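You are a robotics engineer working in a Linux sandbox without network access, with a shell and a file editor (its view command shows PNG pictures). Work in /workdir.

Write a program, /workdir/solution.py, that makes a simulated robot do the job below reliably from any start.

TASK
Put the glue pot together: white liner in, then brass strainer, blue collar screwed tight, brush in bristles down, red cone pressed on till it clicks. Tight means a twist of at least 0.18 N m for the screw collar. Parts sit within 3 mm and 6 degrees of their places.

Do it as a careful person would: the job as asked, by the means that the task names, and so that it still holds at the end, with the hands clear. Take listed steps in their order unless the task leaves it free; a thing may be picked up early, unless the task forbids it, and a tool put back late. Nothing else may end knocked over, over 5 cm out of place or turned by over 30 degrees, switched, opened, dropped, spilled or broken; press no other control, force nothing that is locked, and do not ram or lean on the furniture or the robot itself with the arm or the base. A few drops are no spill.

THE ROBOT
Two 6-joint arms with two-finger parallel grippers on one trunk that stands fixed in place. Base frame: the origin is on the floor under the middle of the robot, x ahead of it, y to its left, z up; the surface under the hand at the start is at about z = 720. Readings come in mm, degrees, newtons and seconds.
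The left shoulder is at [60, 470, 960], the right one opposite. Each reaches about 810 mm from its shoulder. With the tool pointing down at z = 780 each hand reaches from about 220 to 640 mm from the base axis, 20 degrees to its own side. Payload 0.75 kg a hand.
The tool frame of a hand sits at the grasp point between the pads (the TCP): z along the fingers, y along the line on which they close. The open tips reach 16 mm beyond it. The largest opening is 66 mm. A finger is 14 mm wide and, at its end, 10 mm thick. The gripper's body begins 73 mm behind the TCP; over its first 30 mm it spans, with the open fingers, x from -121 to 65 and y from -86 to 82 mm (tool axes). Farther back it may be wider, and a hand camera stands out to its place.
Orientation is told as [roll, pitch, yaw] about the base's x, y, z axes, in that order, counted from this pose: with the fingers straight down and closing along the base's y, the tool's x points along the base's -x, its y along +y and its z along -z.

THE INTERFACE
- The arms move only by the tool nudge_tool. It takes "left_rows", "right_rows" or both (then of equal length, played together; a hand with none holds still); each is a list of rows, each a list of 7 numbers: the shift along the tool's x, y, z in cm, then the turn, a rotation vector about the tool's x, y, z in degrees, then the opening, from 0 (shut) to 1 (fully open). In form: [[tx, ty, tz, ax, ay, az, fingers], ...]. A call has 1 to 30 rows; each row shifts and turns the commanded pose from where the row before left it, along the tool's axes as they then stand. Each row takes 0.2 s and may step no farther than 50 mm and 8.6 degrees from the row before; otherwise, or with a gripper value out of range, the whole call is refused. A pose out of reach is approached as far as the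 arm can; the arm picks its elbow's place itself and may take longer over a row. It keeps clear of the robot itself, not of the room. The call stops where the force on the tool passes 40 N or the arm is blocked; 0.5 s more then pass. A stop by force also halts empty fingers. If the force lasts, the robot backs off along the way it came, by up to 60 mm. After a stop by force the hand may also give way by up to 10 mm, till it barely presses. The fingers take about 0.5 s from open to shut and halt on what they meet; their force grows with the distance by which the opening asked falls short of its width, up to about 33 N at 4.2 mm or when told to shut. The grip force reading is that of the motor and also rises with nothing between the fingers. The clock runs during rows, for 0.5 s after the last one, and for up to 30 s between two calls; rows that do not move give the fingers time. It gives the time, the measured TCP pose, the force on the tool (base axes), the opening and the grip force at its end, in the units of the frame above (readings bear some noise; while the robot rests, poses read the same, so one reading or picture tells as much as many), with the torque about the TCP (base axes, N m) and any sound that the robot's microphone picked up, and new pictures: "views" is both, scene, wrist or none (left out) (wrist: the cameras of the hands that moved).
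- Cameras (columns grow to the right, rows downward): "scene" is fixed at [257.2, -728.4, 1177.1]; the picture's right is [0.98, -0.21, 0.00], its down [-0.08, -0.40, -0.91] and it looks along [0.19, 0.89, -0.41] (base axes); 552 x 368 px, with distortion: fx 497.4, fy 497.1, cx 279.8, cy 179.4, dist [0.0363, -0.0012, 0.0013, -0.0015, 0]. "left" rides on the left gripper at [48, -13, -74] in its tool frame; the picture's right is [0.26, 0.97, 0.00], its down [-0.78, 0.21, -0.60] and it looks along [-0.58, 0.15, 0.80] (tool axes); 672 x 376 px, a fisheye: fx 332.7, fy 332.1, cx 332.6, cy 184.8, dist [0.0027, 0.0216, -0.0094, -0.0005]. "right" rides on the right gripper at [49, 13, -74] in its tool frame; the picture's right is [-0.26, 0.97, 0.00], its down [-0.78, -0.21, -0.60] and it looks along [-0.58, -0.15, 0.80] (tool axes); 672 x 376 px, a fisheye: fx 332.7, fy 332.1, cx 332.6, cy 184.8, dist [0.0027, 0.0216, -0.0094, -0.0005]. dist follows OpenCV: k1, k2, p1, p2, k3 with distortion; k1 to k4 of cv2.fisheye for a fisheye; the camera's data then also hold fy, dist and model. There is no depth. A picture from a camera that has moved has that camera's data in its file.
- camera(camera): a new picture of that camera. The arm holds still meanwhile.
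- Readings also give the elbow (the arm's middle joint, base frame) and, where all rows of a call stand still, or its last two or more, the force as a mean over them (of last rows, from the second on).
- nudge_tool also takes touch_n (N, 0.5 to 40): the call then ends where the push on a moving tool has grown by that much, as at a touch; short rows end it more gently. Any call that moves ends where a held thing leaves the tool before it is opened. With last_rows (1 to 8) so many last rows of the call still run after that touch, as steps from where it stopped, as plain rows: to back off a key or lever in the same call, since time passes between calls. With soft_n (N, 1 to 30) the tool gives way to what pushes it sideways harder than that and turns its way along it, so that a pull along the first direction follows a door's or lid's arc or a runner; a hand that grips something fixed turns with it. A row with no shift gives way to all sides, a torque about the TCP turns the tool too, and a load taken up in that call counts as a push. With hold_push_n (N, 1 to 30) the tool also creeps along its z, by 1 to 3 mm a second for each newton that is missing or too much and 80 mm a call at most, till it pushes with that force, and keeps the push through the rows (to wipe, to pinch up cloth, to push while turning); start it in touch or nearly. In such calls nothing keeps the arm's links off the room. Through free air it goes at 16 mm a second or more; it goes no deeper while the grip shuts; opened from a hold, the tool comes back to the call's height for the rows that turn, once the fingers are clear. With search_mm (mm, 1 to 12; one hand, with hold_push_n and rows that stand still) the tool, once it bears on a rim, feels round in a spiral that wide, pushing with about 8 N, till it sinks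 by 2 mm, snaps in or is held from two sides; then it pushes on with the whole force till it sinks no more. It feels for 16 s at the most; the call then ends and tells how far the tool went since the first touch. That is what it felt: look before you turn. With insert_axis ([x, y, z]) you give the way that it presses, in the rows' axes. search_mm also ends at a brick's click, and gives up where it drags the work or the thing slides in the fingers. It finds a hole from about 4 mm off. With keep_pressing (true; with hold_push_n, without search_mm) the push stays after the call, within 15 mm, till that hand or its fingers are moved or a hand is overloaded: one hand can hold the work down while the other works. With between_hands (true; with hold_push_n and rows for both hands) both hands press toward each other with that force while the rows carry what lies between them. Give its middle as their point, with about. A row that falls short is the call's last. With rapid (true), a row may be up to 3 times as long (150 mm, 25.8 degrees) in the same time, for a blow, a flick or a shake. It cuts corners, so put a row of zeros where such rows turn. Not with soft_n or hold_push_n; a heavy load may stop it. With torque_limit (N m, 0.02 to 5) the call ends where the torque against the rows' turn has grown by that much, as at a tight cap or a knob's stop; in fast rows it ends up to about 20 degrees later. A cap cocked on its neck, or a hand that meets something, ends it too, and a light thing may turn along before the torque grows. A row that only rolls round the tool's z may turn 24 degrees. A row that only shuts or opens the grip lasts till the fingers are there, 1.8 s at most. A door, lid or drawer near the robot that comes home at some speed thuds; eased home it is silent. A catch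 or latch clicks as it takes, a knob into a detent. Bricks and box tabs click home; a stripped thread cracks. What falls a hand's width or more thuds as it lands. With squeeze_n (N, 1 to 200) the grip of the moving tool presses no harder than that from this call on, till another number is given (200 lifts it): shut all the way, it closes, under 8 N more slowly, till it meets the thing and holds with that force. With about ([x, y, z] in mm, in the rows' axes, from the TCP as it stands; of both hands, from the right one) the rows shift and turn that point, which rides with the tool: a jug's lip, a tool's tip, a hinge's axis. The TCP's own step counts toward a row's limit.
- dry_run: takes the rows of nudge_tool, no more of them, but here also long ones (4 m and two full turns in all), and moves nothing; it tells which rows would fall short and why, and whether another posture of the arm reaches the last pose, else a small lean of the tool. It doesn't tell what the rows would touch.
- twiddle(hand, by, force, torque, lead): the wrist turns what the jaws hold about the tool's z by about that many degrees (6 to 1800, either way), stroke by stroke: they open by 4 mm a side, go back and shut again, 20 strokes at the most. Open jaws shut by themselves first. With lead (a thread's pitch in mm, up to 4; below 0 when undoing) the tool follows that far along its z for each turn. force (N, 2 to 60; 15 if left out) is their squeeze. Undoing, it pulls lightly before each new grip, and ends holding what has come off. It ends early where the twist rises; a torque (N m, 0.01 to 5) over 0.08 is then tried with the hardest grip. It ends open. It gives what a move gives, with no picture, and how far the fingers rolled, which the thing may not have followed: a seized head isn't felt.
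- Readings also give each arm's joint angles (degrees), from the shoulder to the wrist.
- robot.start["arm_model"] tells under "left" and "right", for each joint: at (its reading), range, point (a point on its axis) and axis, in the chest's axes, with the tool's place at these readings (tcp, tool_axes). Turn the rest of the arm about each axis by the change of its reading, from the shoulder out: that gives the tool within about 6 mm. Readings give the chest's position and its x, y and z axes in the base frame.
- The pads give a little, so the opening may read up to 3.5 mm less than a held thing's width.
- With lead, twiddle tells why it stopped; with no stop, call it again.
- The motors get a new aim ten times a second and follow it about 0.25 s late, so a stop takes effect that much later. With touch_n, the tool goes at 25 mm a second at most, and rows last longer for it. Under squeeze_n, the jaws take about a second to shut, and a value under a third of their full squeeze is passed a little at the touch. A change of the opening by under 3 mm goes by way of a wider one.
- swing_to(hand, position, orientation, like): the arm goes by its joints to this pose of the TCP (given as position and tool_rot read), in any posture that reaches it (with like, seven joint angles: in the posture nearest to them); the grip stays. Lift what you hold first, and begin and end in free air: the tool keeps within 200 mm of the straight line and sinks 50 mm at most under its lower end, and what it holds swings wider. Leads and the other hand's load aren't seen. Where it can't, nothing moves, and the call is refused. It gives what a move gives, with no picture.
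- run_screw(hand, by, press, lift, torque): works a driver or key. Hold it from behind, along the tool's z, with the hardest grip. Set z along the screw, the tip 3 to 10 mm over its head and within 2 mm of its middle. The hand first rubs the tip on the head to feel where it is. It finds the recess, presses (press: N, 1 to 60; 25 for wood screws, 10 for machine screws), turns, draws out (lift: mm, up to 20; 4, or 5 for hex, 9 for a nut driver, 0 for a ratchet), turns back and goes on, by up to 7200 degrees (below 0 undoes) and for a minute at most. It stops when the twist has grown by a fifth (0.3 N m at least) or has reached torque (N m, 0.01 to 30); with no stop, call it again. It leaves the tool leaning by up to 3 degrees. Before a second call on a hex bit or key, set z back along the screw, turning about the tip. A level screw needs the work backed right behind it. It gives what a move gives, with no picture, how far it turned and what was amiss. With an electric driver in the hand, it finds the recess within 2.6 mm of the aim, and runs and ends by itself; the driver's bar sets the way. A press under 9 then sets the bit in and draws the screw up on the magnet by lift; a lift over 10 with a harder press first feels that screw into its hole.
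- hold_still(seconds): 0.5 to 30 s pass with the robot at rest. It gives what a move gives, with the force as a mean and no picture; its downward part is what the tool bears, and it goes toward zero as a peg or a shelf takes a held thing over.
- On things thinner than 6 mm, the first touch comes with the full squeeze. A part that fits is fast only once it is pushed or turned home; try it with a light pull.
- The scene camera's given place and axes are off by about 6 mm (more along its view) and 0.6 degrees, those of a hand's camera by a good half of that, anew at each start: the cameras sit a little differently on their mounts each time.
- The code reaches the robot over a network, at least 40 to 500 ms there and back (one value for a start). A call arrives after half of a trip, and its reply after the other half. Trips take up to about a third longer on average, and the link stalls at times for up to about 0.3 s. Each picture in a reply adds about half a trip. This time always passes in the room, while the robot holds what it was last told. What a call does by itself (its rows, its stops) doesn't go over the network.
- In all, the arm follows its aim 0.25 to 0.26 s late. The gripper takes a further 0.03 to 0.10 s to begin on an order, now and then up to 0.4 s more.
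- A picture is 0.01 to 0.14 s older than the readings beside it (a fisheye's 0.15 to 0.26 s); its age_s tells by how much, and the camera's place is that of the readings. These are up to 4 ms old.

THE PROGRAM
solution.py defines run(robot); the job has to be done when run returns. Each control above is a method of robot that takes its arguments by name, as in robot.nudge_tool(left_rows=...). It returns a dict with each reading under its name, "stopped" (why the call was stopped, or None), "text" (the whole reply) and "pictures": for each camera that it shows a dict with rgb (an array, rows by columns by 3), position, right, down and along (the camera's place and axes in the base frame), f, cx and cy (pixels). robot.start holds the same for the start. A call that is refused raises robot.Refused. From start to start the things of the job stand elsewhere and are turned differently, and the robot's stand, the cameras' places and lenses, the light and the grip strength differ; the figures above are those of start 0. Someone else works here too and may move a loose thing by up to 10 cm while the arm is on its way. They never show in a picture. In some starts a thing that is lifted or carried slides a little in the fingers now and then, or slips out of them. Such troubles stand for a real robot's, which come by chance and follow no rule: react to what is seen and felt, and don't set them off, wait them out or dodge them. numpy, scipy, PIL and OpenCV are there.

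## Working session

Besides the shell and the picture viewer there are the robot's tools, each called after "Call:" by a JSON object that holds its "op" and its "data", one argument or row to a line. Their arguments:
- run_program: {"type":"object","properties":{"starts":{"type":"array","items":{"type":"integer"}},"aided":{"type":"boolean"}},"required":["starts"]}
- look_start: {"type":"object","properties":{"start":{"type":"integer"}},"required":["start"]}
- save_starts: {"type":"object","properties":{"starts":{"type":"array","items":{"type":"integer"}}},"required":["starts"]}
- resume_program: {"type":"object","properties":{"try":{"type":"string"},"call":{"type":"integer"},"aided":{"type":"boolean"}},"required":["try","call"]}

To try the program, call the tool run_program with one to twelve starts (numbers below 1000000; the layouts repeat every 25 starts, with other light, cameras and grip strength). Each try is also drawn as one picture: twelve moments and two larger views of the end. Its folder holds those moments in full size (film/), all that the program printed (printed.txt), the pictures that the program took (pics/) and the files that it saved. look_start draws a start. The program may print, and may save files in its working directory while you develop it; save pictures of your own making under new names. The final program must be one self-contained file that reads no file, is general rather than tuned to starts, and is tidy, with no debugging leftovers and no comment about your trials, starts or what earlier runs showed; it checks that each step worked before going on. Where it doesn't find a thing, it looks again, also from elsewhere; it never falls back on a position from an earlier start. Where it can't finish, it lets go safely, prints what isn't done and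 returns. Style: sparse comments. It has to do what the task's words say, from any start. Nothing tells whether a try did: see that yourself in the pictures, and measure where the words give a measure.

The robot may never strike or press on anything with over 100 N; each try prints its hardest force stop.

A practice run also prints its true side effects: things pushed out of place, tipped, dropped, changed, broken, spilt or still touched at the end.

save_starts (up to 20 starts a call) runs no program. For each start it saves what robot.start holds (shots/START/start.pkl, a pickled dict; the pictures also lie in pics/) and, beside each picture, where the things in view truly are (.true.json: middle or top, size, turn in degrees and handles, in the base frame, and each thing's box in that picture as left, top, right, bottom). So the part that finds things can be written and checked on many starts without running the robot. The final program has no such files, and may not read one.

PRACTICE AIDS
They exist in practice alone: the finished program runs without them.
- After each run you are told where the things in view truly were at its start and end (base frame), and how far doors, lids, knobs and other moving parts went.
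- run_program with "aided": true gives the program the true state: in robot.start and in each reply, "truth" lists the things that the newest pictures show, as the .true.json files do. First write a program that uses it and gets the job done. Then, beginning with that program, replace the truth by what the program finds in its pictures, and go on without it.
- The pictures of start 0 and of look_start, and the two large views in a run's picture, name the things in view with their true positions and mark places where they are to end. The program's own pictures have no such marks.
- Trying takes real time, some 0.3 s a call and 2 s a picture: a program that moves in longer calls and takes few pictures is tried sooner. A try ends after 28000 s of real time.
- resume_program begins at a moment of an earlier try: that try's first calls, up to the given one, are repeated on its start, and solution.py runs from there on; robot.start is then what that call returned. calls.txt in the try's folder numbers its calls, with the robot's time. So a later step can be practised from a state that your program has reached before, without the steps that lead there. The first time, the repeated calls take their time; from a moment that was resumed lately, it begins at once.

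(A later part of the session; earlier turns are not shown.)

```bash
cd /workdir; cat src/e_rig.py src/f_plan.py
```

```text
def leaning(heading, tilt):
    """Tool axes with the fingers down, leant by tilt towards the heading."""
    return rot([0, 0, heading]) @ rot([0, -tilt, 0]) @ DOWN


def eased(count):
    return (1 - np.cos(np.pi * np.arange(1, count + 1) / count)) / 2


class Rig:
    """Moves the hands by their true poses and keeps the world up to date."""
    REACH = 592

    def __init__(self, robot):
        self.robot = robot
        self.arms = {hand: Arm(hand, robot.start) for hand in HANDS}
        self.world = World(self.arms, robot.start)
        self.latched = False

    def read(self, reply):
        for hand, arm in self.arms.items():
            position, frame = arm.position, arm.frame
            arm.read(reply)
            self.world.moved(hand, np.linalg.norm(np.r_[arm.position - position, 3 * rotvec(frame.T @ arm.frame)]))
        for word in re.findall(r"\w+", " ".join(re.findall(r"heard:(.*)", reply["text"]))):
            self.latched = word in ("snap", "click") or (self.latched and word != "pop")

    def pictures(self, *cameras):
        hands = [hand for hand in HANDS if hand in cameras]
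        views = "wrist" if "scene" not in cameras else "both" if hands else "scene"
        reply = self.robot.nudge_tool(views=views, **{hand + "_rows": self.arms[hand].rest(1) for hand in hands or HANDS})
        self.read(reply)
        return [View(camera, reply["pictures"][camera]) for camera in cameras]

    def look(self, *cameras, wanted=()):
        views = self.pictures(*cameras)
        self.world.absorb(views, wanted)
        return views

    def play(self, hand, rows, **options):
        """Plays the rows, and returns why they were cut short, if they were."""
        for first in range(0, len(rows), 30):
            reply = self.robot.nudge_tool(**{hand + "_rows": rows[first:first + 30]}, **options)
            self.read(reply)
            if reply["stopped"] or "out of reach" in reply["text"]:
                self.arms[hand].resume()
                return reply["stopped"] or "out of reach"
        return None

    def follow(self, hand, path):
        arm = self.arms[hand]
        stop = self.play(hand, arm.follow(path) + arm.rest(1))
        if stop:
            raise Trouble(stop)

    def grip(self, hand, opening):
        arm = self.arms[hand]
        arm.grip = float(np.clip(opening / 66, 0, 1))
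        self.play(hand, arm.rest(2))

    def line(self, hand, start, end, pace, q):
        """Joint angles along the straight way between two poses."""
        shift, turn = end[0] - start[0], rotvec(end[1] @ start[1].T)
        path = []
        for share in eased(1 + int(1.5 * np.linalg.norm(np.r_[shift, 5 * turn]) / pace)):
            frame = rot(share * turn) @ start[1]
            q = self.world.joints_for(hand, self.within_reach(hand, start[0] + share * shift, frame), frame, q)
            path.append(q)
        return path

    def within_reach(self, hand, position, frame):
        chain = self.arms[hand].chain
        out = position + frame @ chain.wrist - chain.shoulder
        excess = np.hypot(*out[:2]) - np.sqrt(max((self.REACH + 8) ** 2 - out[2] ** 2, 0))
        return position - max(excess, 0) * unit(out * [1, 1, 0])

    def shift(self, hand, position, frame, pace=8):
        self.follow(hand, self.line(hand, self.world.pose(hand)[:2], (position, frame), pace, self.arms[hand].q))

    def rise(self, hand, height):
        position, frame, _ = self.world.pose(hand)
        self.shift(hand, position + height * UP, frame, 12)

    def hop(self, hand, position, frame):
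        """Comes down on the pose from above, each joint from the same side every time, so that its play is taken up."""
        world, q = self.world, self.arms[hand].q
        end = world.joints_for(hand, position, frame, q)
        descent = end - world.joints_for(hand, self.within_reach(hand, position + 18 * UP, frame), frame, end)
        top = end - np.where(descent < -0.1, -1, 1) * np.maximum(np.abs(descent), 0.45)
        count = 3 + int(np.abs(top - q).max() / 3)
        self.follow(hand, [*(q + eased(count)[:, None] * (top - q)), *(top + eased(4)[:, None] * (end - top))])

    def press(self, hand, force, way, **options):
        """Pushes straight down, for long enough to go this far."""
        arm, down = self.arms[hand], [float(v) for v in -self.world.pose(hand)[1][2]]
        self.play(hand, arm.rest(min(30, 6 + int(way / 3))), hold_push_n=force, insert_axis=down, **options)
        arm.resume()

    def roll(self, hand, turn, pace, **options):
        """Turns the tool about its own axis, and tells whether the torque has stopped it."""
        arm, count = self.arms[hand], int(np.ceil(abs(turn) / pace))
        stop = self.play(hand, [[0, 0, 0, 0, 0, float(turn / count), arm.grip]] * count, **options)
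        arm.resume()
        if stop and "torque" not in stop:
            raise Trouble(stop)
        return bool(stop)

    def outline(self, hand):
        """Points on the hand and on what it holds, in the tool frame."""
        points = hand_points(max(self.arms[hand].opening, 66 * self.arms[hand].grip))
        for name in self.world.carried_by(hand):
            node = self.world.nodes[name]
            points = np.vstack([points, SHAPES[name].hull @ node.frame.T + node.base])
        return points

    def obstacles(self, spared=()):
        world = self.world
        return [(SHAPES[name], *world.pose(name)[:2]) for name in world.things()
                if name not in spared and world.carrier(name) not in HANDS]

    @staticmethod
    def clearance(points, obstacles, gap=60.0):
        for shape, base, frame in obstacles:
            near = points[np.abs(points - base).max(1) < 180]
            if len(near):
                gap = min(gap, shape.distance((near - base) @ frame).min())
        return gap

    def headroom(self, points):
        """The gap to the table and to the machine, which grows taller towards its back."""
        height, chart = points[:, 2] - self.world.pose("table")[0][2], self.world.chart
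        margin = chart.margin(points, machine=True) if chart else np.zeros(len(points))
        return min(4 * height.min() + 2, np.maximum(margin, height - 120 - np.clip(-60 - margin, 0, 60)).min())

    def withdraw(self, hand):
        """Lifts the hand till it is free to move sideways and to shut its fingers."""
        for _ in range(3):
            position, frame, _ = self.world.pose(hand)
            points, obstacles = np.vstack([self.outline(hand), hand_points(0)]) @ frame.T + position, self.obstacles()
            height = next((h for h in range(0, 100, 5) if self.clearance(points + h * UP, obstacles) > 10), 100)
            if not height:
                return
            self.rise(hand, height + 8)

    def travel(self, hand, position, frame):
        """Goes up, across and down to the pose, no higher than it takes to stay clear of everything."""
        world, arm = self.world, self.arms[hand]
        start, points, obstacles = world.pose(hand)[:2], self.outline(hand), self.obstacles()
        origin, axes = world.pose(other(hand))[:2]
        neighbour = cKDTree(self.outline(other(hand)) @ axes.T + origin)

        def gap(q):
            at, axes, _ = arm.chain.forward(q + world.offsets(hand))
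            placed = points @ axes.T + at
            return min(self.clearance(placed, obstacles), self.headroom(placed),
                       neighbour.query(placed[::5], distance_upper_bound=100)[0].min() - 15)

        best, margin = None, -np.inf
        for level in min(start[0][2], position[2]) + np.arange(0, 260, 20):
            above, beyond = ((np.r_[p[:2], max(p[2], level)], f) for p, f in (start, (position, frame)))
            rise = self.line(hand, start, above, 25, arm.q) if level > start[0][2] else [arm.q]
            top = world.joints_for(hand, self.within_reach(hand, *beyond), frame)
            sink = self.line(hand, beyond, (position, frame), 25, top) if level > position[2] else []
            count = 2 + int(np.abs((top - rise[-1]) * [1, 1, 1, 0.6, 0.6, 0.3]).max() / 2.5)
            across = list(rise[-1] + eased(count)[:, None] * (top - rise[-1]))
            least = min(map(gap, across[::2] + [top]))
            if least > margin + 1:
                best, margin = rise + across + sink, least
            if margin > (40 if world.carried_by(hand) else 25):
                break
        if margin < 5:
            raise Trouble(f"there is no free way for the {hand} hand")
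        self.follow(hand, best)

    def strain(self, hand, position, frame, rise):
        """How awkward a pose is that has to be left straight upwards; infinite if it is impossible."""
        chain = self.arms[hand].chain
        stretch = max(chain.stretch(position + height * UP, frame) for height in (0, rise))
        if stretch > self.REACH:
            return np.inf
        low, high = (chain.posture(position + height * UP, frame) for height in (0, rise))
        room = min(np.min([q - chain.limits[:, 0], chain.limits[:, 1] - q]) for q in (low, high))
        bend = min(abs(low[4]), abs(high[4]))
        if room < 2.5 or bend < 14 or low[4] * high[4] < 0 or np.abs(low - high).max() > 50:
            return np.inf
        return (0.25 * max(stretch - 550, 0) + 0.5 * max(28 - bend, 0) + 4 * max(8 - room, 0)
                + 0.08 * abs(low[3]) + 0.03 * abs(low[5]))


Part = namedtuple("Part", "hold width mouth seat")
# The height at which a part is held, its width there, and its foot's height over the pot's as it enters and sits.
PARTS = {
    "pot": Part(hold=55, width=52, mouth=0, seat=0),
    "liner": Part(hold=63, width=50.8, mouth=77, seat=16.8),
    "strainer": Part(hold=64, width=49.6, mouth=87.2, seat=26.2),
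    "collar": Part(hold=18, width=59.2, mouth=95.6, seat=69.5),
    "brush": Part(hold=97, width=15.8, mouth=109.1, seat=30.6),
    "cone": Part(hold=17, width=42, mouth=144.1, seat=100.0),
}
THREAD, PITCH, SHOULDER = 6.0, 2.0, 29.7
GRIP = np.array([3.0, 0.0, 6.0])
# A grasp is the angle between tool and part, and a share of the part's height if it is not held at the usual one.
GRASPS = [(tilt, None) for tilt in (*range(-150, 0, 15), *range(0, 60, 5), *range(60, 160, 10))]
SPARE_GRASPS = list(product((*range(-130, -40, 20), *range(50, 140, 20)), (0.2, 0.4, 0.6)))


def grasp(name, tilt, share):
    """Foot and axis of a part in the frame of a tool that holds it."""
    axis, height = -np.array([np.sin(tilt * RAD), 0, np.cos(tilt * RAD)]), SHAPES[name].height
    hold = share * height if share else min(PARTS[name].hold, height - 24 * (abs(tilt) > 110))
    return GRIP - hold * axis, axis


def wide_open(name):
    return min(66, PARTS[name].width + 20)


def holding_pose(held, base, axis, near):
    """The tool pose closest to near that brings a held part's foot to base and its axis along axis."""
    axes = turn_onto(near @ held[1], axis) @ near
    return base - axes @ held[0], axes


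class Planner:
    """Chooses hands, grasps and resting places. A cost is infinite where a thing cannot be done."""

    def __init__(self, rig):
        self.rig, self.world = rig, rig.world

    def handiest(self, name, hand, held, base, axis, rise=60, spared=()):
        """The cost and the tool axes of the best way to hold the part at this pose."""
        lies, side = abs(axis[2]) < 0.7, np.array([0.0, 1.0, 0.0])
        first = axes_along(axis, np.cross(UP, axis) if lies else side) @ axes_along(held[1], side).T
        frames = [rot(roll * axis) @ first for roll in range(0, 360, 180 if lies else 10)]
        options = [(self.rig.strain(hand, base - frame @ held[0], frame, rise) + angle(frame[:, 2], -UP) / 2, frame)
                   for frame in frames if frame[2, 2] < -0.47]
        points, obstacles, best = hand_points(wide_open(name)), self.rig.obstacles([name, *spared]), (np.inf, None)
        for cost, frame in sorted(options, key=lambda option: option[0]):
            if cost >= best[0]:
                break
            placed = (points - held[0]) @ frame.T + base
            gap = min(self.rig.clearance(placed, obstacles), self.rig.headroom(placed))
            cost += 0.06 * max(28 - gap, 0) ** 2 if gap > 4 else np.inf
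            if cost < best[0]:
                best = cost, frame
        return best

    def at_pot(self, name, hand, held):
        part, spared = PARTS[name], ["pot", *self.world.carried_by("pot")]
        if (GRIP - held[0]) @ held[1] < part.hold - 12:
            return np.inf, None
        return self.handiest(name, hand, held, self.world.pose("pot")[0] + part.seat * UP, UP,
                             part.mouth + 25 - part.seat, spared)

    def costs(self, name, pose=None, spared=(), grasps=GRASPS):
        """The cost of each hand and grasp, with the part at this pose or else in the pot."""
        def cost(hand, held):
            return self.handiest(name, hand, held, *pose, spared=spared) if pose else self.at_pot(name, hand, held)
        return np.array([[cost(hand, grasp(name, tilt, share))[0] + 5 * (tilt < 0) for tilt, share in grasps]
                         for hand in HANDS])

    def free_places(self, name, count):
        """Roomy places well inside the table's edges, the ones between the arms first."""
        obstacles, chart, found = self.rig.obstacles([name]), self.world.chart, []
        places = chart.places[(chart.margin(chart.places) > 60) & (np.abs(chart.places[:, 1]) < 340)]
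        room = [self.rig.clearance(place + [[0, 0, 5], [0, 0, 40]], obstacles, 70) - abs(place[1]) / 5 - place[0] / 6
                for place in places]
        for k in np.argsort(room)[::-1]:
            if len(found) < count and all(np.linalg.norm(places[k] - place) > 60 for place in found):
                found.append(places[k])
        return found

    def stopovers(self, name, frames):
        """Poses on the table where the part is clear of everything else."""
        shape, obstacles = SHAPES[name], self.rig.obstacles([name])
        poses = [(shape.resting(place, frame), frame) for place in self.free_places(name, 6) for frame in frames]
        return [(base, frame[:, 2]) for base, frame in poses
                if self.rig.clearance(shape.hull @ frame.T + base, obstacles) > 12]

    def detours(self, name):
        """Batches of stopovers, first standing and then lying, each with its grasps' costs and that of the rest."""
        final = self.costs(name)
        for frames in ([np.eye(3)], [SHAPES[name].lying(heading) for heading in range(0, 360, 30)]):
            tables = [(pose, self.costs(name, pose)) for pose in self.stopovers(name, frames)]
            yield [(pose, costs, (costs + final).min()) for pose, costs in tables]

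    def choose(self, name, costs, spared=(), grasps=GRASPS):
        """The hand, the part's pose in it and the tool axes for the cheapest grasp."""
        k, j = np.unravel_index(costs.argmin(), costs.shape)
        held, (base, frame, _) = grasp(name, *grasps[j]), self.world.pose(name)
        return HANDS[k], held, self.handiest(name, HANDS[k], held, base, frame[:, 2], spared=spared)[1]

    def pickup(self, name):
        base, frame, _ = self.world.pose(name)
        here = self.costs(name, (base, frame[:, 2]))
        if here.min() < np.inf:
            direct = here + self.costs(name)
            if direct.min() < np.inf:
                return self.choose(name, direct)
            for batch in self.detours(name):
                totals = [here + costs + rest for _, costs, rest in batch]
                if min(map(np.min, totals), default=np.inf) < np.inf:
                    return self.choose(name, min(totals, key=np.min))
        spare = self.costs(name, (base, frame[:, 2]), grasps=SPARE_GRASPS)
        if spare.min() < np.inf:
            return self.choose(name, spare, grasps=SPARE_GRASPS)
        raise Trouble(f"no hand can bring the {name} to the pot")

    def stopover(self, name, hand, held, onward=True):
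        """Where and how to put a held part down: so that it can go on to the pot from there, or just anywhere."""
        for batch in self.detours(name):
            options = [(*self.handiest(name, hand, held, *pose), rest if onward else 0, pose) for pose, _, rest in batch]
            best = min(options, key=lambda option: option[0] + option[2], default=None)
            if best and best[0] + best[2] < np.inf:
                return best[3], best[1]
        raise Trouble(f"there is no place for the {name} on its way")

    def upright_hand(self, pot, slack=0):
        """The hand that can stand straight over a pot at this place, if any."""
        stretch, hand = min((self.rig.arms[hand].chain.stretch(pot + 128 * UP, DOWN), hand) for hand in HANDS)
        return hand if stretch < self.rig.REACH + slack else None

    def pot_place(self):
        """The nearest place with room to spare for a hand straight over it, to which the pot can be slid."""
        pot, obstacles = self.world.pose("pot")[0], self.rig.obstacles(["pot", *self.world.carried_by("pot")])
        for distance in range(10, 200, 5):
            ways = [rot([0, 0, heading])[:, 0] for heading in range(0, 360, 10)]
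            options = [(min(self.rig.clearance(SHAPES["pot"].hull + pot + share * distance * way, obstacles)
                            for share in (0.3, 0.6, 1.1)), k)
                       for k, way in enumerate(ways) if self.upright_hand(pot + distance * way, -6)
                       and self.world.chart.margin(pot + distance * way) > 45]
            if options and max(options)[0] > 8:
                return pot + distance * ways[max(options)[1]]
        raise Trouble("there is no room for the pot within reach")
```

```bash
cd /workdir; cat src/g_job.py
```

```text
class Job:
    """The steps of the job. Each reads from the world's state what is to be done, so any can be tried again."""

    def __init__(self, robot):
        self.rig = Rig(robot)
        self.world, self.planner = self.rig.world, Planner(self.rig)
        self.start = {camera: View(camera, picture) for camera, picture in robot.start["pictures"].items()}
        self.turned, self.resists = 0.0, False
        self.lost, self.tries = None, 0

    def survey(self):
        """Finds the things, the table, and each hand's camera against its fingers."""
        rig, world, scene = self.rig, self.world, self.start["scene"]
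        world.absorb([scene, *(self.start[hand] for hand in HANDS)])
        charted = [scene]
        for hand, arm in rig.arms.items():
            views, openings = [self.start[hand]], [arm.opening]
            for opening, (x, y, z), heading, tilt in ((53, (330, 300, 1050), 0, -35), (38, (370, 200, 990), -40, 0)):
                arm.grip = opening / 66
                rig.travel(hand, np.array([x, y * arm.side, z]), leaning(heading * arm.side, tilt))
                views += rig.pictures(hand)
                openings.append(arm.opening)
            world.see_fingers(hand, [copy(view) for view in views], openings)
            world.absorb(views[1:], SHAPES)
            arm.grip = 1.0
            self.stand_by(hand)
            charted += views[1:] + rig.look(hand, wanted=SHAPES)
        if "pot" not in world.nodes:
            self.find("pot")
        scene.eye, scene.axes, _ = world.pose("scene camera")
        world.chart = Chart(charted, rig.obstacles(), world.pose("table")[0][2])

    def stand_by(self, hand):
        """Takes the hand out of the way, with its camera on the pot."""
        side = self.rig.arms[hand].side
        pot = self.world.pose("pot")[0] if "pot" in self.world.nodes else np.array([450, 0, TABLE])
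        position = np.array([360, side * max(370, side * pot[1] + 300), 990])
        towards = pot + 50 * UP - position
        tilt = np.clip(np.arctan2(np.hypot(*towards[:2]) + 60, 60 - towards[2]) / RAD - 38, 0, 25)
        if np.linalg.norm(self.world.pose(hand)[0] - position) > 40:
            self.rig.travel(hand, position, leaning(bearing(towards), tilt))

    def spot(self, name, *cameras):
        """Looks for a thing on the table and then on the pot."""
        world, views = self.world, self.rig.pictures(*cameras)
        world.absorb(views, [name], fallen=name != "pot")
        if name == "pot" or world.shows(name):
            return world.shows(name)
        for height, view in product(np.arange(PARTS[name].seat, PARTS[name].mouth + 10, 12), views):
            world.put(name, "pot", height * UP, np.eye(3), [2, 2, 5, 3, 3, 0.1])
            world.aim_view(view)
            sighting = world.track(view, name)
            if sighting.sure() and sighting.colour > 0.5:
                world.accept(sighting, world.measure(sighting))
            if world.shows(name):
                return True
        world.forget(name)
        return False

    def find(self, name):
        """Looks for a thing from where the hands are, and then over one patch of the table after another."""
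        rig, world = self.rig, self.world
        self.lost = None
        if self.spot(name, *HANDS, "scene"):
            return
        last = min((arm.position for arm in rig.arms.values()), key=lambda position: position[2])
        for patch in sorted(PATCHES, key=lambda patch: np.linalg.norm(patch - last)):
            hand = min(HANDS, key=lambda hand: (world.carried_by(hand), -rig.arms[hand].side * patch[1]))
            frame = leaning(bearing(patch - rig.arms[hand].chain.shoulder), 0)
            with suppress(Trouble):
                self.stand_by(other(hand))
                rig.travel(hand, rig.within_reach(hand, patch + frame @ [90, 0, -230], frame), frame)
                if self.spot(name, hand, "scene"):
                    return
        raise GiveUp(f"the {name} is nowhere to be seen")

    def expect(self, name, place, *cameras):
        """Makes sure that a thing is still about where it was."""
        rig, world = self.rig, self.world
        rig.look(*cameras, wanted=[name])
        if not world.shows(cameras[0]):
            world.unsettle()
        if not (world.shows(name) and world.shows(cameras[0])):
            rig.look(*HANDS, "scene", wanted=[name])
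        if not world.shows(name):
            self.lost = name
            raise Trouble(f"the {name} does not show")
        if np.linalg.norm(world.pose(name)[0] - place) > 15:
            raise Trouble(f"the {name} has moved")

    def has_slipped(self, name):
        return self.rig.arms[self.world.carrier(name)].opening < 0.5 * PARTS[name].width

    def check_hold(self, name):
        if self.has_slipped(name):
            raise Trouble(f"the {name} has slipped out")

    def recover(self):
        """Gets the hands free after a step has failed, and lets what has fallen come to rest."""
        rig, world = self.rig, self.world
        for hand, arm in rig.arms.items():
            for name in filter(self.has_slipped, world.carried_by(hand)):
                world.forget(name)
                arm.grip = 1.0
                rig.play(hand, arm.rest(25))
            rig.withdraw(hand)

    def miss(self, hand, pose, point):
        """How far a point of the tool is off its goal, across and in height, and how far the tool leans."""
        (position, frame), (at, axes, _) = pose, self.world.pose(hand)
        miss = position + frame @ point - at - axes @ point
        return np.array([np.hypot(*miss[:2]), abs(miss[2]), np.hypot(*rotvec(frame @ axes.T)[:2])])

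    def settle(self, hand, goal, point, tolerance, look):
        """Corrects the hand until this point of the tool is over its goal, and about as high."""
        for attempt in range(8):
            allowed = (tolerance + 0.2 * attempt) * np.array([1, 3, 0.8])
            self.rig.hop(hand, *goal())
            miss = self.miss(hand, goal(), point)
            if attempt and miss[1] > 10:
                raise Trouble(f"something is in the way of the {hand} hand")
            if (miss < allowed).all():
                look()
                if (self.miss(hand, goal(), point) < allowed + [0.3, 1, 0.2]).all():
                    return
        raise Trouble(f"the {hand} hand does not settle")

    def seize(self, name, hand, held, near):
        """Comes down on the thing from above and shuts the fingers on it."""
        rig, world = self.rig, self.world
        base = world.pose(name)[0]

        def goal(height):
            foot, axes, _ = world.pose(name)
            return holding_pose(held, foot + height * UP, axes[:, 2], near)

        def look():
            self.expect(name, base, hand)

        self.stand_by(other(hand))
        top = max((SHAPES[part].hull @ world.pose(part)[1][2]).max() + world.pose(part)[0][2]
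                  for part in [name, *world.carried_by(name)])
        above = top + 18 - goal(0)[0][2] - near[2] @ GRIP
        rig.arms[hand].grip = wide_open(name) / 66
        position, axes = goal(above + 20)
        rig.travel(hand, rig.within_reach(hand, position - 70 * axes[:, 2] * [1, 1, 0], axes), axes)
        look()
        self.settle(hand, lambda: goal(above), GRIP, 1.5, look)
        rig.shift(hand, *goal(0))
        look()
        if max(self.miss(hand, goal(0), GRIP)[:2]) > 4:
            rig.shift(hand, *goal(0))
        if max(self.miss(hand, goal(0), GRIP)[:2]) > 6:
            raise Trouble(f"the fingers do not get round the {name}")
        rig.grip(hand, 0)
        if not 0.6 * PARTS[name].width < rig.arms[hand].opening < PARTS[name].width + 9:
            rig.grip(hand, wide_open(name))
            raise Trouble(f"the fingers have missed the {name}")

    def pick(self, name, hand, held, near):
        self.seize(name, hand, held, near)
        self.world.hand_over(name, hand, [1.5, 1, 1.5, 1.5, 2, 1.5])
        self.rig.rise(hand, 25)
        self.rig.look(hand)

    def let_go(self, name, hand):
        self.rig.grip(hand, wide_open(name))
        self.rig.withdraw(hand)

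    def put_down(self, name, hand, pose, near):
        rig, world = self.rig, self.world

        def goal(height):
            return holding_pose(self.held(name), pose[0] + height * UP, pose[1], near)

        rig.travel(hand, *goal(30))
        rig.look(hand)
        self.check_hold(name)
        self.settle(hand, lambda: goal(5), self.held(name)[0], 3, lambda: None)
        rig.press(hand, 4, 8)
        self.check_hold(name)
        world.set_down(name, *world.pose(name)[:2], 4)
        self.let_go(name, hand)
        rig.look(hand, wanted=[name])

    def held(self, name):
        node = self.world.nodes[name]
        return node.base, node.frame[:, 2]

    def seating(self, name):
        """How far the part is above its seat and off the pot's axis, and how far it leans."""
        base, frame, _ = self.world.relative(name, "pot")
        middle = base + 0.6 * SHAPES[name].height * frame[:, 2]
        return base[2] - PARTS[name].seat, np.hypot(*middle[:2]), angle(frame[:, 2], UP)

    def sink(self, name, hand):
        """Lets the part down into the pot, and feels its way where it is held up."""
        before = np.inf
        for force in (5, 6, 7, 7, 7):
            height = self.seating(name)[0]
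            if height < 12:
                return
            feel = {"search_mm": min(4 + self.tries, 8)} if height > before - 3 else {}
            self.rig.press(hand, force, height, **feel)
            before = height

    def insert(self, name, hand, near):
        rig, world, part = self.rig, self.world, PARTS[name]
        place = world.pose("pot")[0]

        def goal(height):
            base, frame, _ = world.pose("pot")
            return holding_pose(self.held(name), base + height * frame[:, 2], frame[:, 2], near)

        def look():
            self.check_hold(name)
            self.expect("pot", place, hand, other(hand))
            if not world.shows(name):
                raise Trouble(f"the {name} does not show in the hand")

        def settle(height, tolerance):
            self.settle(hand, lambda: goal(height), self.held(name)[0], tolerance, look)

        self.stand_by(other(hand))
        rig.travel(hand, *goal(part.mouth + 30))
        look()
        settle(part.mouth + 7, 2 if name == "cone" else 1.1)
        if name == "brush":
            rig.shift(hand, *goal(part.seat + 22))
            settle(part.seat + 2.5, 0.7)
        elif name == "cone":
            rig.shift(hand, *goal(part.seat + 34))
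            settle(part.seat + 14, 0.9)
            rig.press(hand, 5, 16)
        else:
            self.sink(name, hand)
        look()
        height, offset, _ = self.seating(name)
        if height > 0.75 * (part.mouth - part.seat) or offset > 6:
            rig.shift(hand, *goal(part.mouth + 15))
            world.loosen(name, [2] * 6)
            raise Trouble(f"the {name} does not go in")
        loose = {"collar": THREAD, "cone": 1.5}.get(name, 0)
        world.put(name, "pot", (part.seat + loose) * UP, np.eye(3),
                  [2, 2, 1, 0.3, 0.3, 0.1] if name == "brush" else [0.8, 0.8, 1.5, 0.7, 0.7, 0.1])
        self.let_go(name, hand)

    def deliver(self, name):
        hand = self.world.carrier(name)
        self.check_hold(name)
        cost, near = self.planner.at_pot(name, hand, self.held(name))
        if cost < np.inf:
            self.insert(name, hand, near)
        else:
            self.put_down(name, hand, *self.planner.stopover(name, hand, self.held(name)))

    def slide_pot(self):
        """Slides the pot to where a hand can stand straight over it."""
        rig, world, spared = self.rig, self.world, ["pot", *self.world.carried_by("pot")]
        name, base = "collar" if "collar" in spared else "pot", world.pose("pot")[0]
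        way = self.planner.pot_place() - base
        costs = sum(self.planner.costs(name, (world.pose(name)[0] + shift, UP), spared) for shift in (0, way))
        if costs.min() == np.inf:
            raise Trouble("no hand can slide the pot")
        hand, held, near = self.planner.choose(name, costs, spared)
        self.seize(name, hand, held, near)
        position, axes, _ = world.pose(hand)
        try:
            rig.shift(hand, position + way, axes, 4)
        finally:
            world.set_down("pot", base + world.pose(hand)[0] - position, np.eye(3), 4)
            self.let_go(name, hand)
        self.expect("pot", base + way, hand, other(hand))

    def hover(self, hand, point, height, frame, tolerance):
        """Brings this point of the tool onto the pot's axis, this high above the pot's foot."""
        place = self.world.pose("pot")[0]

        def goal(higher=0):
            return self.world.pose("pot")[0] + (height + higher) * UP - frame @ point, frame

        def look():
            self.expect("pot", place, hand, other(hand))

        self.stand_by(other(hand))
        self.rig.travel(hand, self.rig.within_reach(hand, *goal(15)), frame)
        self.settle(hand, goal, point, tolerance, look)
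        return goal

    def stroke(self, hand, undo):
        """Turns the collar by most of a turn while pressing the pot down. Returns the twist that it then bears."""
        rig, world, arm = self.rig, self.world, self.rig.arms[hand]
        top = PARTS["collar"].seat + self.seating("collar")[0] + SHOULDER
        middle = arm.chain.senses[5] * arm.chain.posture(world.pose("pot")[0] + top * UP, DOWN)[5]
        heading = middle + (-160 if undo else 160)
        arm.grip = 1.0
        goal = self.hover(hand, np.array([0, 0, 16]), top + 7, leaning(heading, 0), 1.0)
        rig.shift(hand, *goal(-28))
        rig.grip(hand, 0)
        before, twists = arm.q[5], [0.0]
        try:
            if abs(arm.opening - PARTS["collar"].width) > 5:
                raise Trouble("the fingers have missed the collar")
            if undo:
                rig.roll(hand, -min(self.turned + 40, 300), 8, hold_push_n=3)
            else:
                quick = np.clip(850 - self.turned, 0, 300)
                stop = quick and rig.roll(hand, quick, 10, hold_push_n=8, torque_limit=0.2)
                stop = stop or (quick < 300 and rig.roll(hand, 300 - quick, 4, hold_push_n=8, torque_limit=0.2))
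                while stop and len(twists) < 16 and twists[-1] < 0.4:
                    rig.roll(hand, 1, 0.5, hold_push_n=8)
                    twists.append(arm.twist)
        finally:
            turn = arm.chain.senses[5] * (arm.q[5] - before)
            self.turned = max(0.0, self.turned + turn)
            world.nodes["collar"].base[2] -= PITCH * turn / 360
            world.loosen("collar", [0.2, 0.2, 1, 0.5, 0.5, 0])
            world.loosen("pot", [1.5, 1.5, 0, 0, 0, 0])
            self.let_go("collar", hand)
        return max(twists[-1] - 0.1, np.mean(twists[-3:]))

    def tighten(self, hand):
        """Tells whether the collar is down and tight, or else goes on with it. If it resists too early, it is undone."""
        height, _, lean = self.inspect("collar")
        if self.resists and height < 2.5 and lean < 4:
            return True
        if height > THREAD + 5:
            self.retake("collar")
        else:
            self.resists = self.stroke(hand, undo=self.resists) > 0.27
        return False

    def retake(self, name):
        self.tries += 1
        spared = ["pot", *self.world.carried_by("pot")]
        self.pick(name, *self.planner.choose(name, self.planner.costs(name), spared))

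    def push_home(self, name, force):
        """Presses on the part's top with the fingertips."""
        rig, world, shape = self.rig, self.world, SHAPES[name]
        pot, top = world.pose("pot")[0], PARTS[name].seat + self.seating(name)[0] + shape.height
        poses = [(hand, leaning(bearing(pot - arm.chain.shoulder), tilt))
                 for tilt in range(0, 50, 10) for hand, arm in rig.arms.items()]
        hand, frame = min(poses, key=lambda pose: rig.strain(pose[0], pot + (top + 20) * UP, pose[1], 20)
                          + angle(pose[1][:, 2], -UP))
        rig.arms[hand].grip = (10 if name == "cone" else 2 * shape.radius - 12) / 66
        self.hover(hand, np.array([3 + 5 * (frame[2, 0] < -0.1), 0, 16]), top + 7, frame, 1.2)
        rig.press(hand, force, 30)
        world.loosen(name, [0.5, 0.5, 3, 1, 1, 0])
        rig.rise(hand, 30)

    def inspect(self, name):
        """Looks at a part on the pot, if need be with both hands out of the way."""
        rig, world = self.rig, self.world
        rig.look(*HANDS, wanted=["pot", name])
        if not world.shows(name):
            for hand in HANDS:
                self.stand_by(hand)
            rig.look(*HANDS, "scene", wanted=["pot", name])
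        if not world.shows(name):
            self.lost = name
            raise Trouble(f"the {name} does not show on the pot")
        return self.seating(name)

    def seat(self, name):
        """Checks a part on the pot, and mends what is amiss. Tells whether nothing was."""
        height, offset, lean = self.inspect(name)
        sits = abs(height) < 2.2 and offset < min(1.7 + 0.3 * self.tries, 2.6) and lean < 4
        if sits and (name != "cone" or self.rig.latched):
            return True
        if name == "brush" or (self.tries > 2 and height > 8):
            self.retake(name)
        else:
            self.tries += 1
            self.push_home(name, min(12 + 4 * self.tries, 28) if name == "cone" else 8)
        return False

    def advance(self, name):
        """Takes the next step with a part, and tells whether it now sits as it should."""
        world = self.world
        for thing in ("pot", name):
            if thing not in world.nodes or thing == self.lost:
                self.find(thing)
        carrier = world.carrier(name)
        hand = self.planner.upright_hand(world.pose("pot")[0], 7 if carrier == "pot" else 0)
        if carrier in HANDS:
            self.deliver(name)
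        elif name == "collar" and not hand:
            self.slide_pot()
        elif carrier == "table":
            self.pick(name, *self.planner.pickup(name))
        else:
            return self.tighten(hand) if name == "collar" else self.seat(name)
        return False

    def fit(self, name):
        self.tries, self.rig.latched, failed = 0, False, False
        for _ in range(30):
            try:
                if failed:
                    self.recover()
                failed = False
                if self.advance(name):
                    return
            except Trouble as trouble:
                print(f"With the {name}: {trouble}.")
                self.tries, failed = self.tries + 1, True
            if self.tries > 8:
                break
        raise GiveUp(f"the {name} does not get into its place")

    def leave(self, hand):
        """Puts down what the hand still holds, and takes it clear."""
        world, planner = self.world, self.planner
        self.recover()
        for name in world.carried_by(hand):
            self.put_down(name, hand, *planner.stopover(name, hand, self.held(name), onward=False))
        self.stand_by(hand)


PATCHES = np.array(list(product((370, 540), range(-400, 401, 160), [TABLE])))
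ORDER = ("liner", "strainer", "collar", "brush", "cone")


def run(robot):
    job, left = Job(robot), list(ORDER)
    try:
        job.survey()
        while left:
            job.fit(left[0])
            left.pop(0)
    except (GiveUp, Trouble, robot.Refused) as reason:
        print(f"Giving up: {reason}.")
    for hand in sorted(HANDS, key=lambda hand: job.world.pose(hand)[0][2]):
        try:
            job.leave(hand)
        except (Trouble, robot.Refused) as reason:
            print(f"The {hand} hand is not clear: {reason}.")
    print("Not done: " + ", ".join(left) + "." if left else "The glue pot is put together.")
```

```bash
cd /workdir; cat build.sh; cat dev/z_dev.py dev/z_drop.py dev/p0.py dev/mc.py dev/ed.py dev/rg.py dev/dr.py dev/replay.py
```

```text
#!/bin/bash
cd /workdir
cat src/[a-y]_*.py > solution.py
for f in "$@"; do cat dev/$f.py >> solution.py; done
python -m py_compile solution.py


# ---- development wrapper ----
import pickle, time, traceback, os, sys
cv2.setNumThreads(1)
np.set_printoptions(suppress=True, precision=1, linewidth=220)
_NAMES = {'glue pot': 'pot', 'liner': 'liner', 'strainer': 'strainer', 'pot brush': 'brush', 'screw collar': 'collar', 'cone cap': 'cone', 'brush holder': 'holder'}
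_LOG = []
_T = {}
_OUT = open('debug.txt', 'w')
_print = print


def print(*a):
    _print(*a, file=_OUT, flush=True)
    if not str(a[0]).startswith(('#', '  ', 'cam ', 'PLAN', 'STEP')): _print(*a)


class _P(pickle.Pickler):
    def persistent_id(s, o):
        if isinstance(o, type) and globals().get(o.__name__) is o: return o.__name__
        if isinstance(o, _Spy): return 'ROBOT'


def _save(job):
    start, job.start = job.start, None
    _P(open(f'state{len(_LOG) - 1}.pkl', 'wb')).dump(job)
    job.start = start
    print('  STATE', len(_LOG) - 1)


def _load(path, robot):
    class U(pickle.Unpickler):
        def persistent_load(s, k): return robot if k == 'ROBOT' else globals()[k]
    return U(open(path, 'rb')).load()


def _strip(r):
    r = dict(r)
    r['pictures'] = {c: {k: v for k, v in p.items() if k != 'rgb'} for c, p in (r.get('pictures') or {}).items()}
    return r


class _Spy:
    def __init__(s, robot):
        s.robot, s.start, s.Refused, s.n = robot, robot.start, robot.Refused, 0
        _LOG.append(('start', {}, _strip(robot.start)))

    def __getattr__(s, m):
        def call(**kw):
            r = getattr(s.robot, m)(**kw)
            s.n += 1
            _LOG.append((m, kw, _strip(r)))
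            for t in r.get('truth') or []:
                if t['name'] in _NAMES: _T[_NAMES[t['name']]] = (s.n, t)
            extra = [l for l in r['text'].split('\n') if l and not l.startswith(('left_', 'right_', 'chest', 'time')) and 'joints allow' not in l and 'camera' not in l]
            if 'views' not in kw:
                h = kw.get('hand') or ('left' if 'left_rows' in kw else 'right')
                opts = ' '.join(f'{k[:6]}={v}' for k, v in kw.items() if not k.endswith('_rows') and k not in ('hand', 'insert_axis'))
                print(f"#{s.n} t{r['time']} {m[:5]} {h[0]} n{len(kw.get(h + '_rows', []))} {opts or ''} p{np.array(r[h + '_position'])} F{np.array(r[h + '_wrist_force'])} Tz{r[h + '_wrist_torque'][2]} op{r[h + '_opening']}/{r[h + '_finger_force']} {extra or ''}")
            elif extra: print(f'#{s.n}', extra)
            return r
        return call


def _wrap(cls, name, before=None, after=None):
    f = getattr(cls, name)

    def g(self, *a, **k):
        if before: before(self, *a, **k)
        out = f(self, *a, **k)
        if after: after(self, out, *a, **k)
        return out
    setattr(cls, name, g)


_S = []
_wrap(World, 'accept', before=lambda w, s, o, *slacks: _S.append(f"{s.view.camera[0]}:{s.name[:3]}({s.count},{s.match:.2f},{w.surprise(o):.1f})"))
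_wrap(World, 'unsettle', before=lambda w: _S.append('UNSETTLE'))
_wrap(World, 'relocate', before=lambda w, s, o: s.name in w.nodes and _S.append(f'STRAY{w.surprise(o):.1f}'))


def _after_absorb(w, out, views, wanted=(), fallen=False):
    print('    see', f'#{len(_LOG) - 1}', ' '.join(_S)); _S.clear()
    line = []
    for n in w.things():
        node = w.nodes[n]
        b, f, _ = w.pose(n)
        if node.carrier in HANDS or n == 'pot' or n in wanted and len(wanted) < 3 or n in w.carried_by('pot')[-1:]:
            t = ''
            if n in _T and _T[n][0] == len(_LOG) - 1:
                tt = _T[n][1]; t = f" T{(np.array(tt['centre']) - b - f[:, 2] * SHAPES[n].height / 2)}t{tt['tilt']}y{tt['yaw']:.0f}"
            rel = ''
            if node.carrier in HANDS:
                rel = f" in{node.base}{node.frame[:, 2] / RAD}"
                if 'pot' in w.nodes and np.linalg.norm(b[:2] - w.pose('pot')[0][:2]) < 30: rel += f" pot{b - w.pose('pot')[0]}"
            if node.carrier == 'pot': rel = f" at{node.base}"
            line.append(f"{n[:3]}{'*' if w.shows(n) else '?'}{b}{f[:2, 2] / RAD}{rel}{t}")
    print('       ', ' | '.join(line))


_wrap(World, 'absorb', after=_after_absorb)
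_wrap(World, 'see_fingers', before=lambda w, h, *a: print('cam before', w.nodes[h + ' camera'].base), after=lambda w, o, h, *a: print('cam after', w.nodes[h + ' camera'].base))
_wrap(Planner, 'choose', after=lambda j, out, n, c, *a: print('PLAN', n, out[0], 'tilt', TILTS[c.argmin() % len(TILTS)], 'cost', round(c.min()), 'heading', round(bearing(-out[2][:, 0]))))
_wrap(Job, 'miss', after=lambda j, out, *a: print('    miss', np.array(out)))
_wrap(Job, 'seating', after=lambda j, out, n: print('    seating', n, np.array(out)))
for _m in 'find pick put_down insert slide_pot stroke push_home'.split():
    _wrap(Job, _m, before=lambda j, *a, _m=_m, **k: print('STEP', _m, *[x for x in a if isinstance(x, str)]))
_wrap(Job, 'advance', after=lambda j, *a, **k: _save(j))
_run = run


def run(robot):
    t0 = time.time()
    spy = _Spy(robot)
    try:
        globals().get('_experiment', _run)(spy)
    except Exception:
        print(traceback.format_exc())
    print('real', round(time.time() - t0), 'cpu', round(time.process_time()), 'calls', spy.n)
    pickle.dump(_LOG, open('log.pkl', 'wb'))


def _experiment(robot):
    rng = np.random.default_rng(int(abs(robot.start['left_position'][0] * 1000 + robot.start['right_position'][1] * 10)) + SEED)
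    todo = set(DROPS)
    travel, follow, state = Rig.travel, Rig.follow, {}

    def my_travel(self, hand, *a):
        held = self.world.carried_by(hand)
        state['drop'] = held[0] if held and held[0] in todo else None
        try:
            return travel(self, hand, *a)
        finally:
            state['drop'] = None

    def my_follow(self, hand, path):
        name = state.get('drop')
        if not name:
            return follow(self, hand, path)
        todo.discard(name)
        k = max(1, int(len(path) * rng.uniform(*SHARE)))
        follow(self, hand, path[:k])
        print('DROP', name, 'at', self.world.pose(name)[0])
        self.grip(hand, self.arms[hand].opening + 6)
        self.grip(hand, 0)
        raise Trouble('dropped on purpose')
    Rig.travel, Rig.follow = my_travel, my_follow
    _run(robot)


SEED, SHARE, DROPS = 0, (0.08, 0.75), ORDER
from lib import *
import time
class R:pass
def fake(s):
    r=R();r.start=start(s);j=Job(r);T=start_truth(s);w=j.world
    for n in SHAPES:
        if n in T:w.put(n,'table',[*T[n]['centre'][:2],0],np.eye(3),[1]*6)
    sw=T['gluer switch']['centre'] if 'gluer switch' in T else {15:(682,255),19:(682,305)}[s]
    C=Chart.__new__(Chart);cells=np.moveaxis(np.indices((150,260)),0,-1)*5+C.FIRST;x,y=cells[...,0],cells[...,1]
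    bare=(x>sw[0]-325)&(x<sw[0]+90)&~((x>sw[0]-45)&(y>sw[1]-45))&(y>sw[1]-850)&(y<sw[1]+340);front=x<sw[0]-180
    C.margins=[5*(ndimage.distance_transform_edt(f)-ndimage.distance_transform_edt(~f)) for f in(bare,bare|front)]
    C.places=np.dstack([cells,0*x+720.])[::3,::3].reshape(-1,3);w.chart=C
    return j
def tilt_of(held):return np.arctan2(-held[1][0],-held[1][2])/RAD
if __name__=='__main__':
  for s in (map(int,sys.argv[1:]) if sys.argv[1:] else range(25)):
    j=fake(s);P=j.planner;w=j.world
    t=time.time();out=[]
    for n in ORDER:
        pot=w.pose('pot')[0]
        if n=='collar' and not P.upright_hand(pot):
            try:
                pl=P.pot_place();sp=w.carried_by('pot');c=sum(P.costs('pot',(b,UP),sp) for b in (pot,pl))
                out.append(f'SLIDE {np.linalg.norm(pl-pot):.0f} {HANDS[c.argmin()//len(TILTS)][0]}{TILTS[c.argmin()%len(TILTS)]} c{c.min():.0f}');w.set_down('pot',pl,np.eye(3),1)
            except Trouble as e:out.append(str(e))
        try:
            h,held,near=P.pickup(n);c=P.at_pot(n,h,held)[0]
            out.append(f'{n[:3]} {h[0]}{tilt_of(held):.0f}'+(' RELAY '+str(P.stopover(n,h,held)[0][0]) if c==np.inf else f' c{c:.0f}'))
        except Trouble as e:out.append(n+' NONE')
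        w.put(n,'pot',PARTS[n].seat*UP,np.eye(3),[1]*6)
    print(s,' | '.join(out),round(time.time()-t,1),flush=True)
# Monte Carlo: can a part that has fallen and rolled be picked up?
from rg import *
def cases(run,rng,count):
    for f in sorted(glob.glob(f'/workdir/runs/{run}/state*.pkl'),key=lambda f:int(f.split('state')[1][:-4])):
        j0=load(f);names=[n for h in HANDS for n in j0.world.carried_by(h)]
        if not names:continue
        name=names[0]
        for k in range(count):
            j=cp.deepcopy(j0);w=j.world;sh=SHAPES[name];ob=j.rig.obstacles([name]);a,b=w.pose(name)[0],w.pose('pot')[0];z=w.pose('table')[0][2]
            def gap(p,fr):
                base=sh.resting(p,fr);g=j.rig.clearance(sh.hull@fr.T+base,ob)
                return min(g,min(sh.distance((o[0].hull@o[2].T+o[1]-base)@fr).min() for o in ob),w.chart.margin(sh.hull@fr.T+base,True).min()+8)
            while True:
                p=a+rng.uniform(0,.7)*(b-a)+rng.normal(0,25,3);p[2]=z;hd=rng.uniform(0,360);fr=sh.lying(hd)
                if gap(p,fr)>0:break
            way=rot([0,0,hd+90])[:,0];d=rng.exponential(70);touch=False
            for s in np.arange(0,d,2):
                if gap(p+2*way,fr)<0.5:touch=True;break
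                p=p+2*way
            if w.chart.margin(p)<0:continue
            w.set_down(name,sh.resting(p,fr),fr,1)
            yield j,name,p,hd,touch
if __name__=='__main__':
  from collections import Counter
  C=Counter();rng=np.random.default_rng(1)
  for run in sys.argv[1:]:
    for j,name,p,hd,touch in cases(run,rng,6):
        w=j.world;P=j.planner;base,fr,_=w.pose(name);pose=(base,fr[:,2])
        if P.costs(name,pose).min()<np.inf:r='std'
        elif P.costs(name,pose,grasps=SPARE_GRASPS).min()<np.inf:r='spare'
        else:
            r='none'
            for n in w.carried_by('table'):
                if n!=name and min(P.costs(name,pose,[n],g).min() for g in(GRASPS,SPARE_GRASPS))<np.inf:r+=' '+(n if n in('pot','holder') else 'part')
            if r=='none':r+=' reach' if min(P.costs(name,pose,list(SHAPES),g).min() for g in(GRASPS,SPARE_GRASPS))==np.inf else ' many'
        C[name,r]+=1
  for k in sorted(C):print(k,C[k])
def sub(path,a,b):
    path='/workdir/src/'+path
    s=open(path).read(); assert s.count(a)==1,(path,a,s.count(a)); open(path,'w').write(s.replace(a,b))
def between(path,a,b,new):
    path='/workdir/src/'+path
    s=open(path).read(); assert s.count(a)==1,(path,a,s.count(a)); i=s.index(a); j=s.index(b,i+1) if b else len(s)
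    open(path,'w').write(s[:i]+new+s[j:])
from replay import *
import time,copy as cp
def load(path):
    class U(pickle.Unpickler):
        def persistent_load(s,k):return None if k=='ROBOT' else globals()[k]
    return U(open(path,'rb')).load()
if __name__=='__main__':
  rng=np.random.default_rng(0)
  for run in sys.argv[1:]:
    R=Replay(run)
    for f in sorted(glob.glob(f'/workdir/runs/{run}/state*.pkl')):
        j=load(f);w=j.world;n=int(f.split('state')[1][:-4])
        for h in HANDS:
            for name in w.carried_by(h):
                r=R.get(n)
                if h not in r['pictures']:continue
                v=View(h,r['pictures'][h]);out=[];t=time.time()
                for k in range(6):
                    w2=cp.deepcopy(w);nd=w2.nodes[name];sw=rng.uniform(-35,35);T=rot([0,sw,0]);d=rng.uniform(-12,12,3)*[1,0,1]
                    nd.base,nd.frame=T@nd.base+d,T@nd.frame
                    ok=w2.notice(v,name,False,False)
                    out.append(f"{'ok' if ok else 'NO'} {np.linalg.norm(nd.base-w.nodes[name].base):.1f}/{angle(nd.frame[:,2],w.nodes[name].frame[:,2]):.1f}")
                print(run,n,name,' | '.join(out),round((time.time()-t)/6,1),flush=True)
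# dr.py RUN STATE UPTO CAM [thing]: replays looks from a saved state and draws the fits in the last picture
from rg import *
def advance(run,state,upto,wanted=()):
    R=Replay(run);j=load(f'/workdir/runs/{run}/state{state}.pkl');w=j.world
    for n in range(state+1,upto+1):
        r=R.get(n);j.rig.read(r);vs=[View(c,p) for c,p in r['pictures'].items()]
        if vs and n<upto:w.absorb(vs,wanted)
    return j,vs
def big(v,k=2):return cv2.resize(np.clip(255*(v.image/255)**.7,0,255).astype(np.uint8)[:,:,::-1],None,fx=k,fy=k,interpolation=cv2.INTER_CUBIC)
def dots(im,v,pts,col,k=2):
    for p in v.pixels(pts):cv2.circle(im,(int((p[0]+.5)*k*8),int((p[1]+.5)*k*8)),8,col,-1,cv2.LINE_AA,3)
if __name__=='__main__':
    j,vs=advance(sys.argv[1],int(sys.argv[2]),int(sys.argv[3]));w=j.world;v=[v for v in vs if v.camera==sys.argv[4]][0];im=big(v)
    for name in sys.argv[5:]:
        w.aim_view(v);dots(im,v,w.sighting(v,name,*w.pose(name)[:2]).outline()[0],(0,255,0))
        t=w.track(v,name);print(name,'track',t.count,t.match,t.colour,t.base,t.frame[:,2])
        s=w.locate(v,name,False,False)
        if s:dots(im,v,s.outline()[0],(0,0,255));print(name,s.count,s.match,s.colour,s.base,s.frame[:,2],w.surprise(w.measure(s)))
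    cv2.imwrite('/tmp/o.png',im)
from fc import *
class Replay:
    """feeds the logged replies back"""
    Refused=RuntimeError
    def __init__(s,run):
        s.L=log(run);s.n=0;fs={c:iter(sorted(glob.glob(f'/workdir/runs/{run}/pics/*_{c}.png'))) for c in('left','right','scene')}
        s.files=[{c:next(fs[c]) for c in l[2]['pictures']} for l in s.L];s.start=s.get(0)
    def get(s,n):
        r=dict(s.L[n][2]);r['pictures']={c:dict(p,rgb=cv2.imread(s.files[n][c])[:,:,::-1]) for c,p in r['pictures'].items()};return r
def survey_world(run,upto=12):
    R=Replay(run);rig=Rig(R);w=rig.world;st=[View(c,R.start['pictures'][c]) for c in('scene','right','left')];w.absorb(st);kept=[st[0]]
    for n in range(1,upto+1):
        r=R.get(n);rig.read(r);vs=[View(c,p) for c,p in r['pictures'].items()]
        if vs:w.absorb(vs,SHAPES);kept+=vs
    st[0].eye,st[0].axes,_=w.pose('scene camera')
    return rig,kept
```

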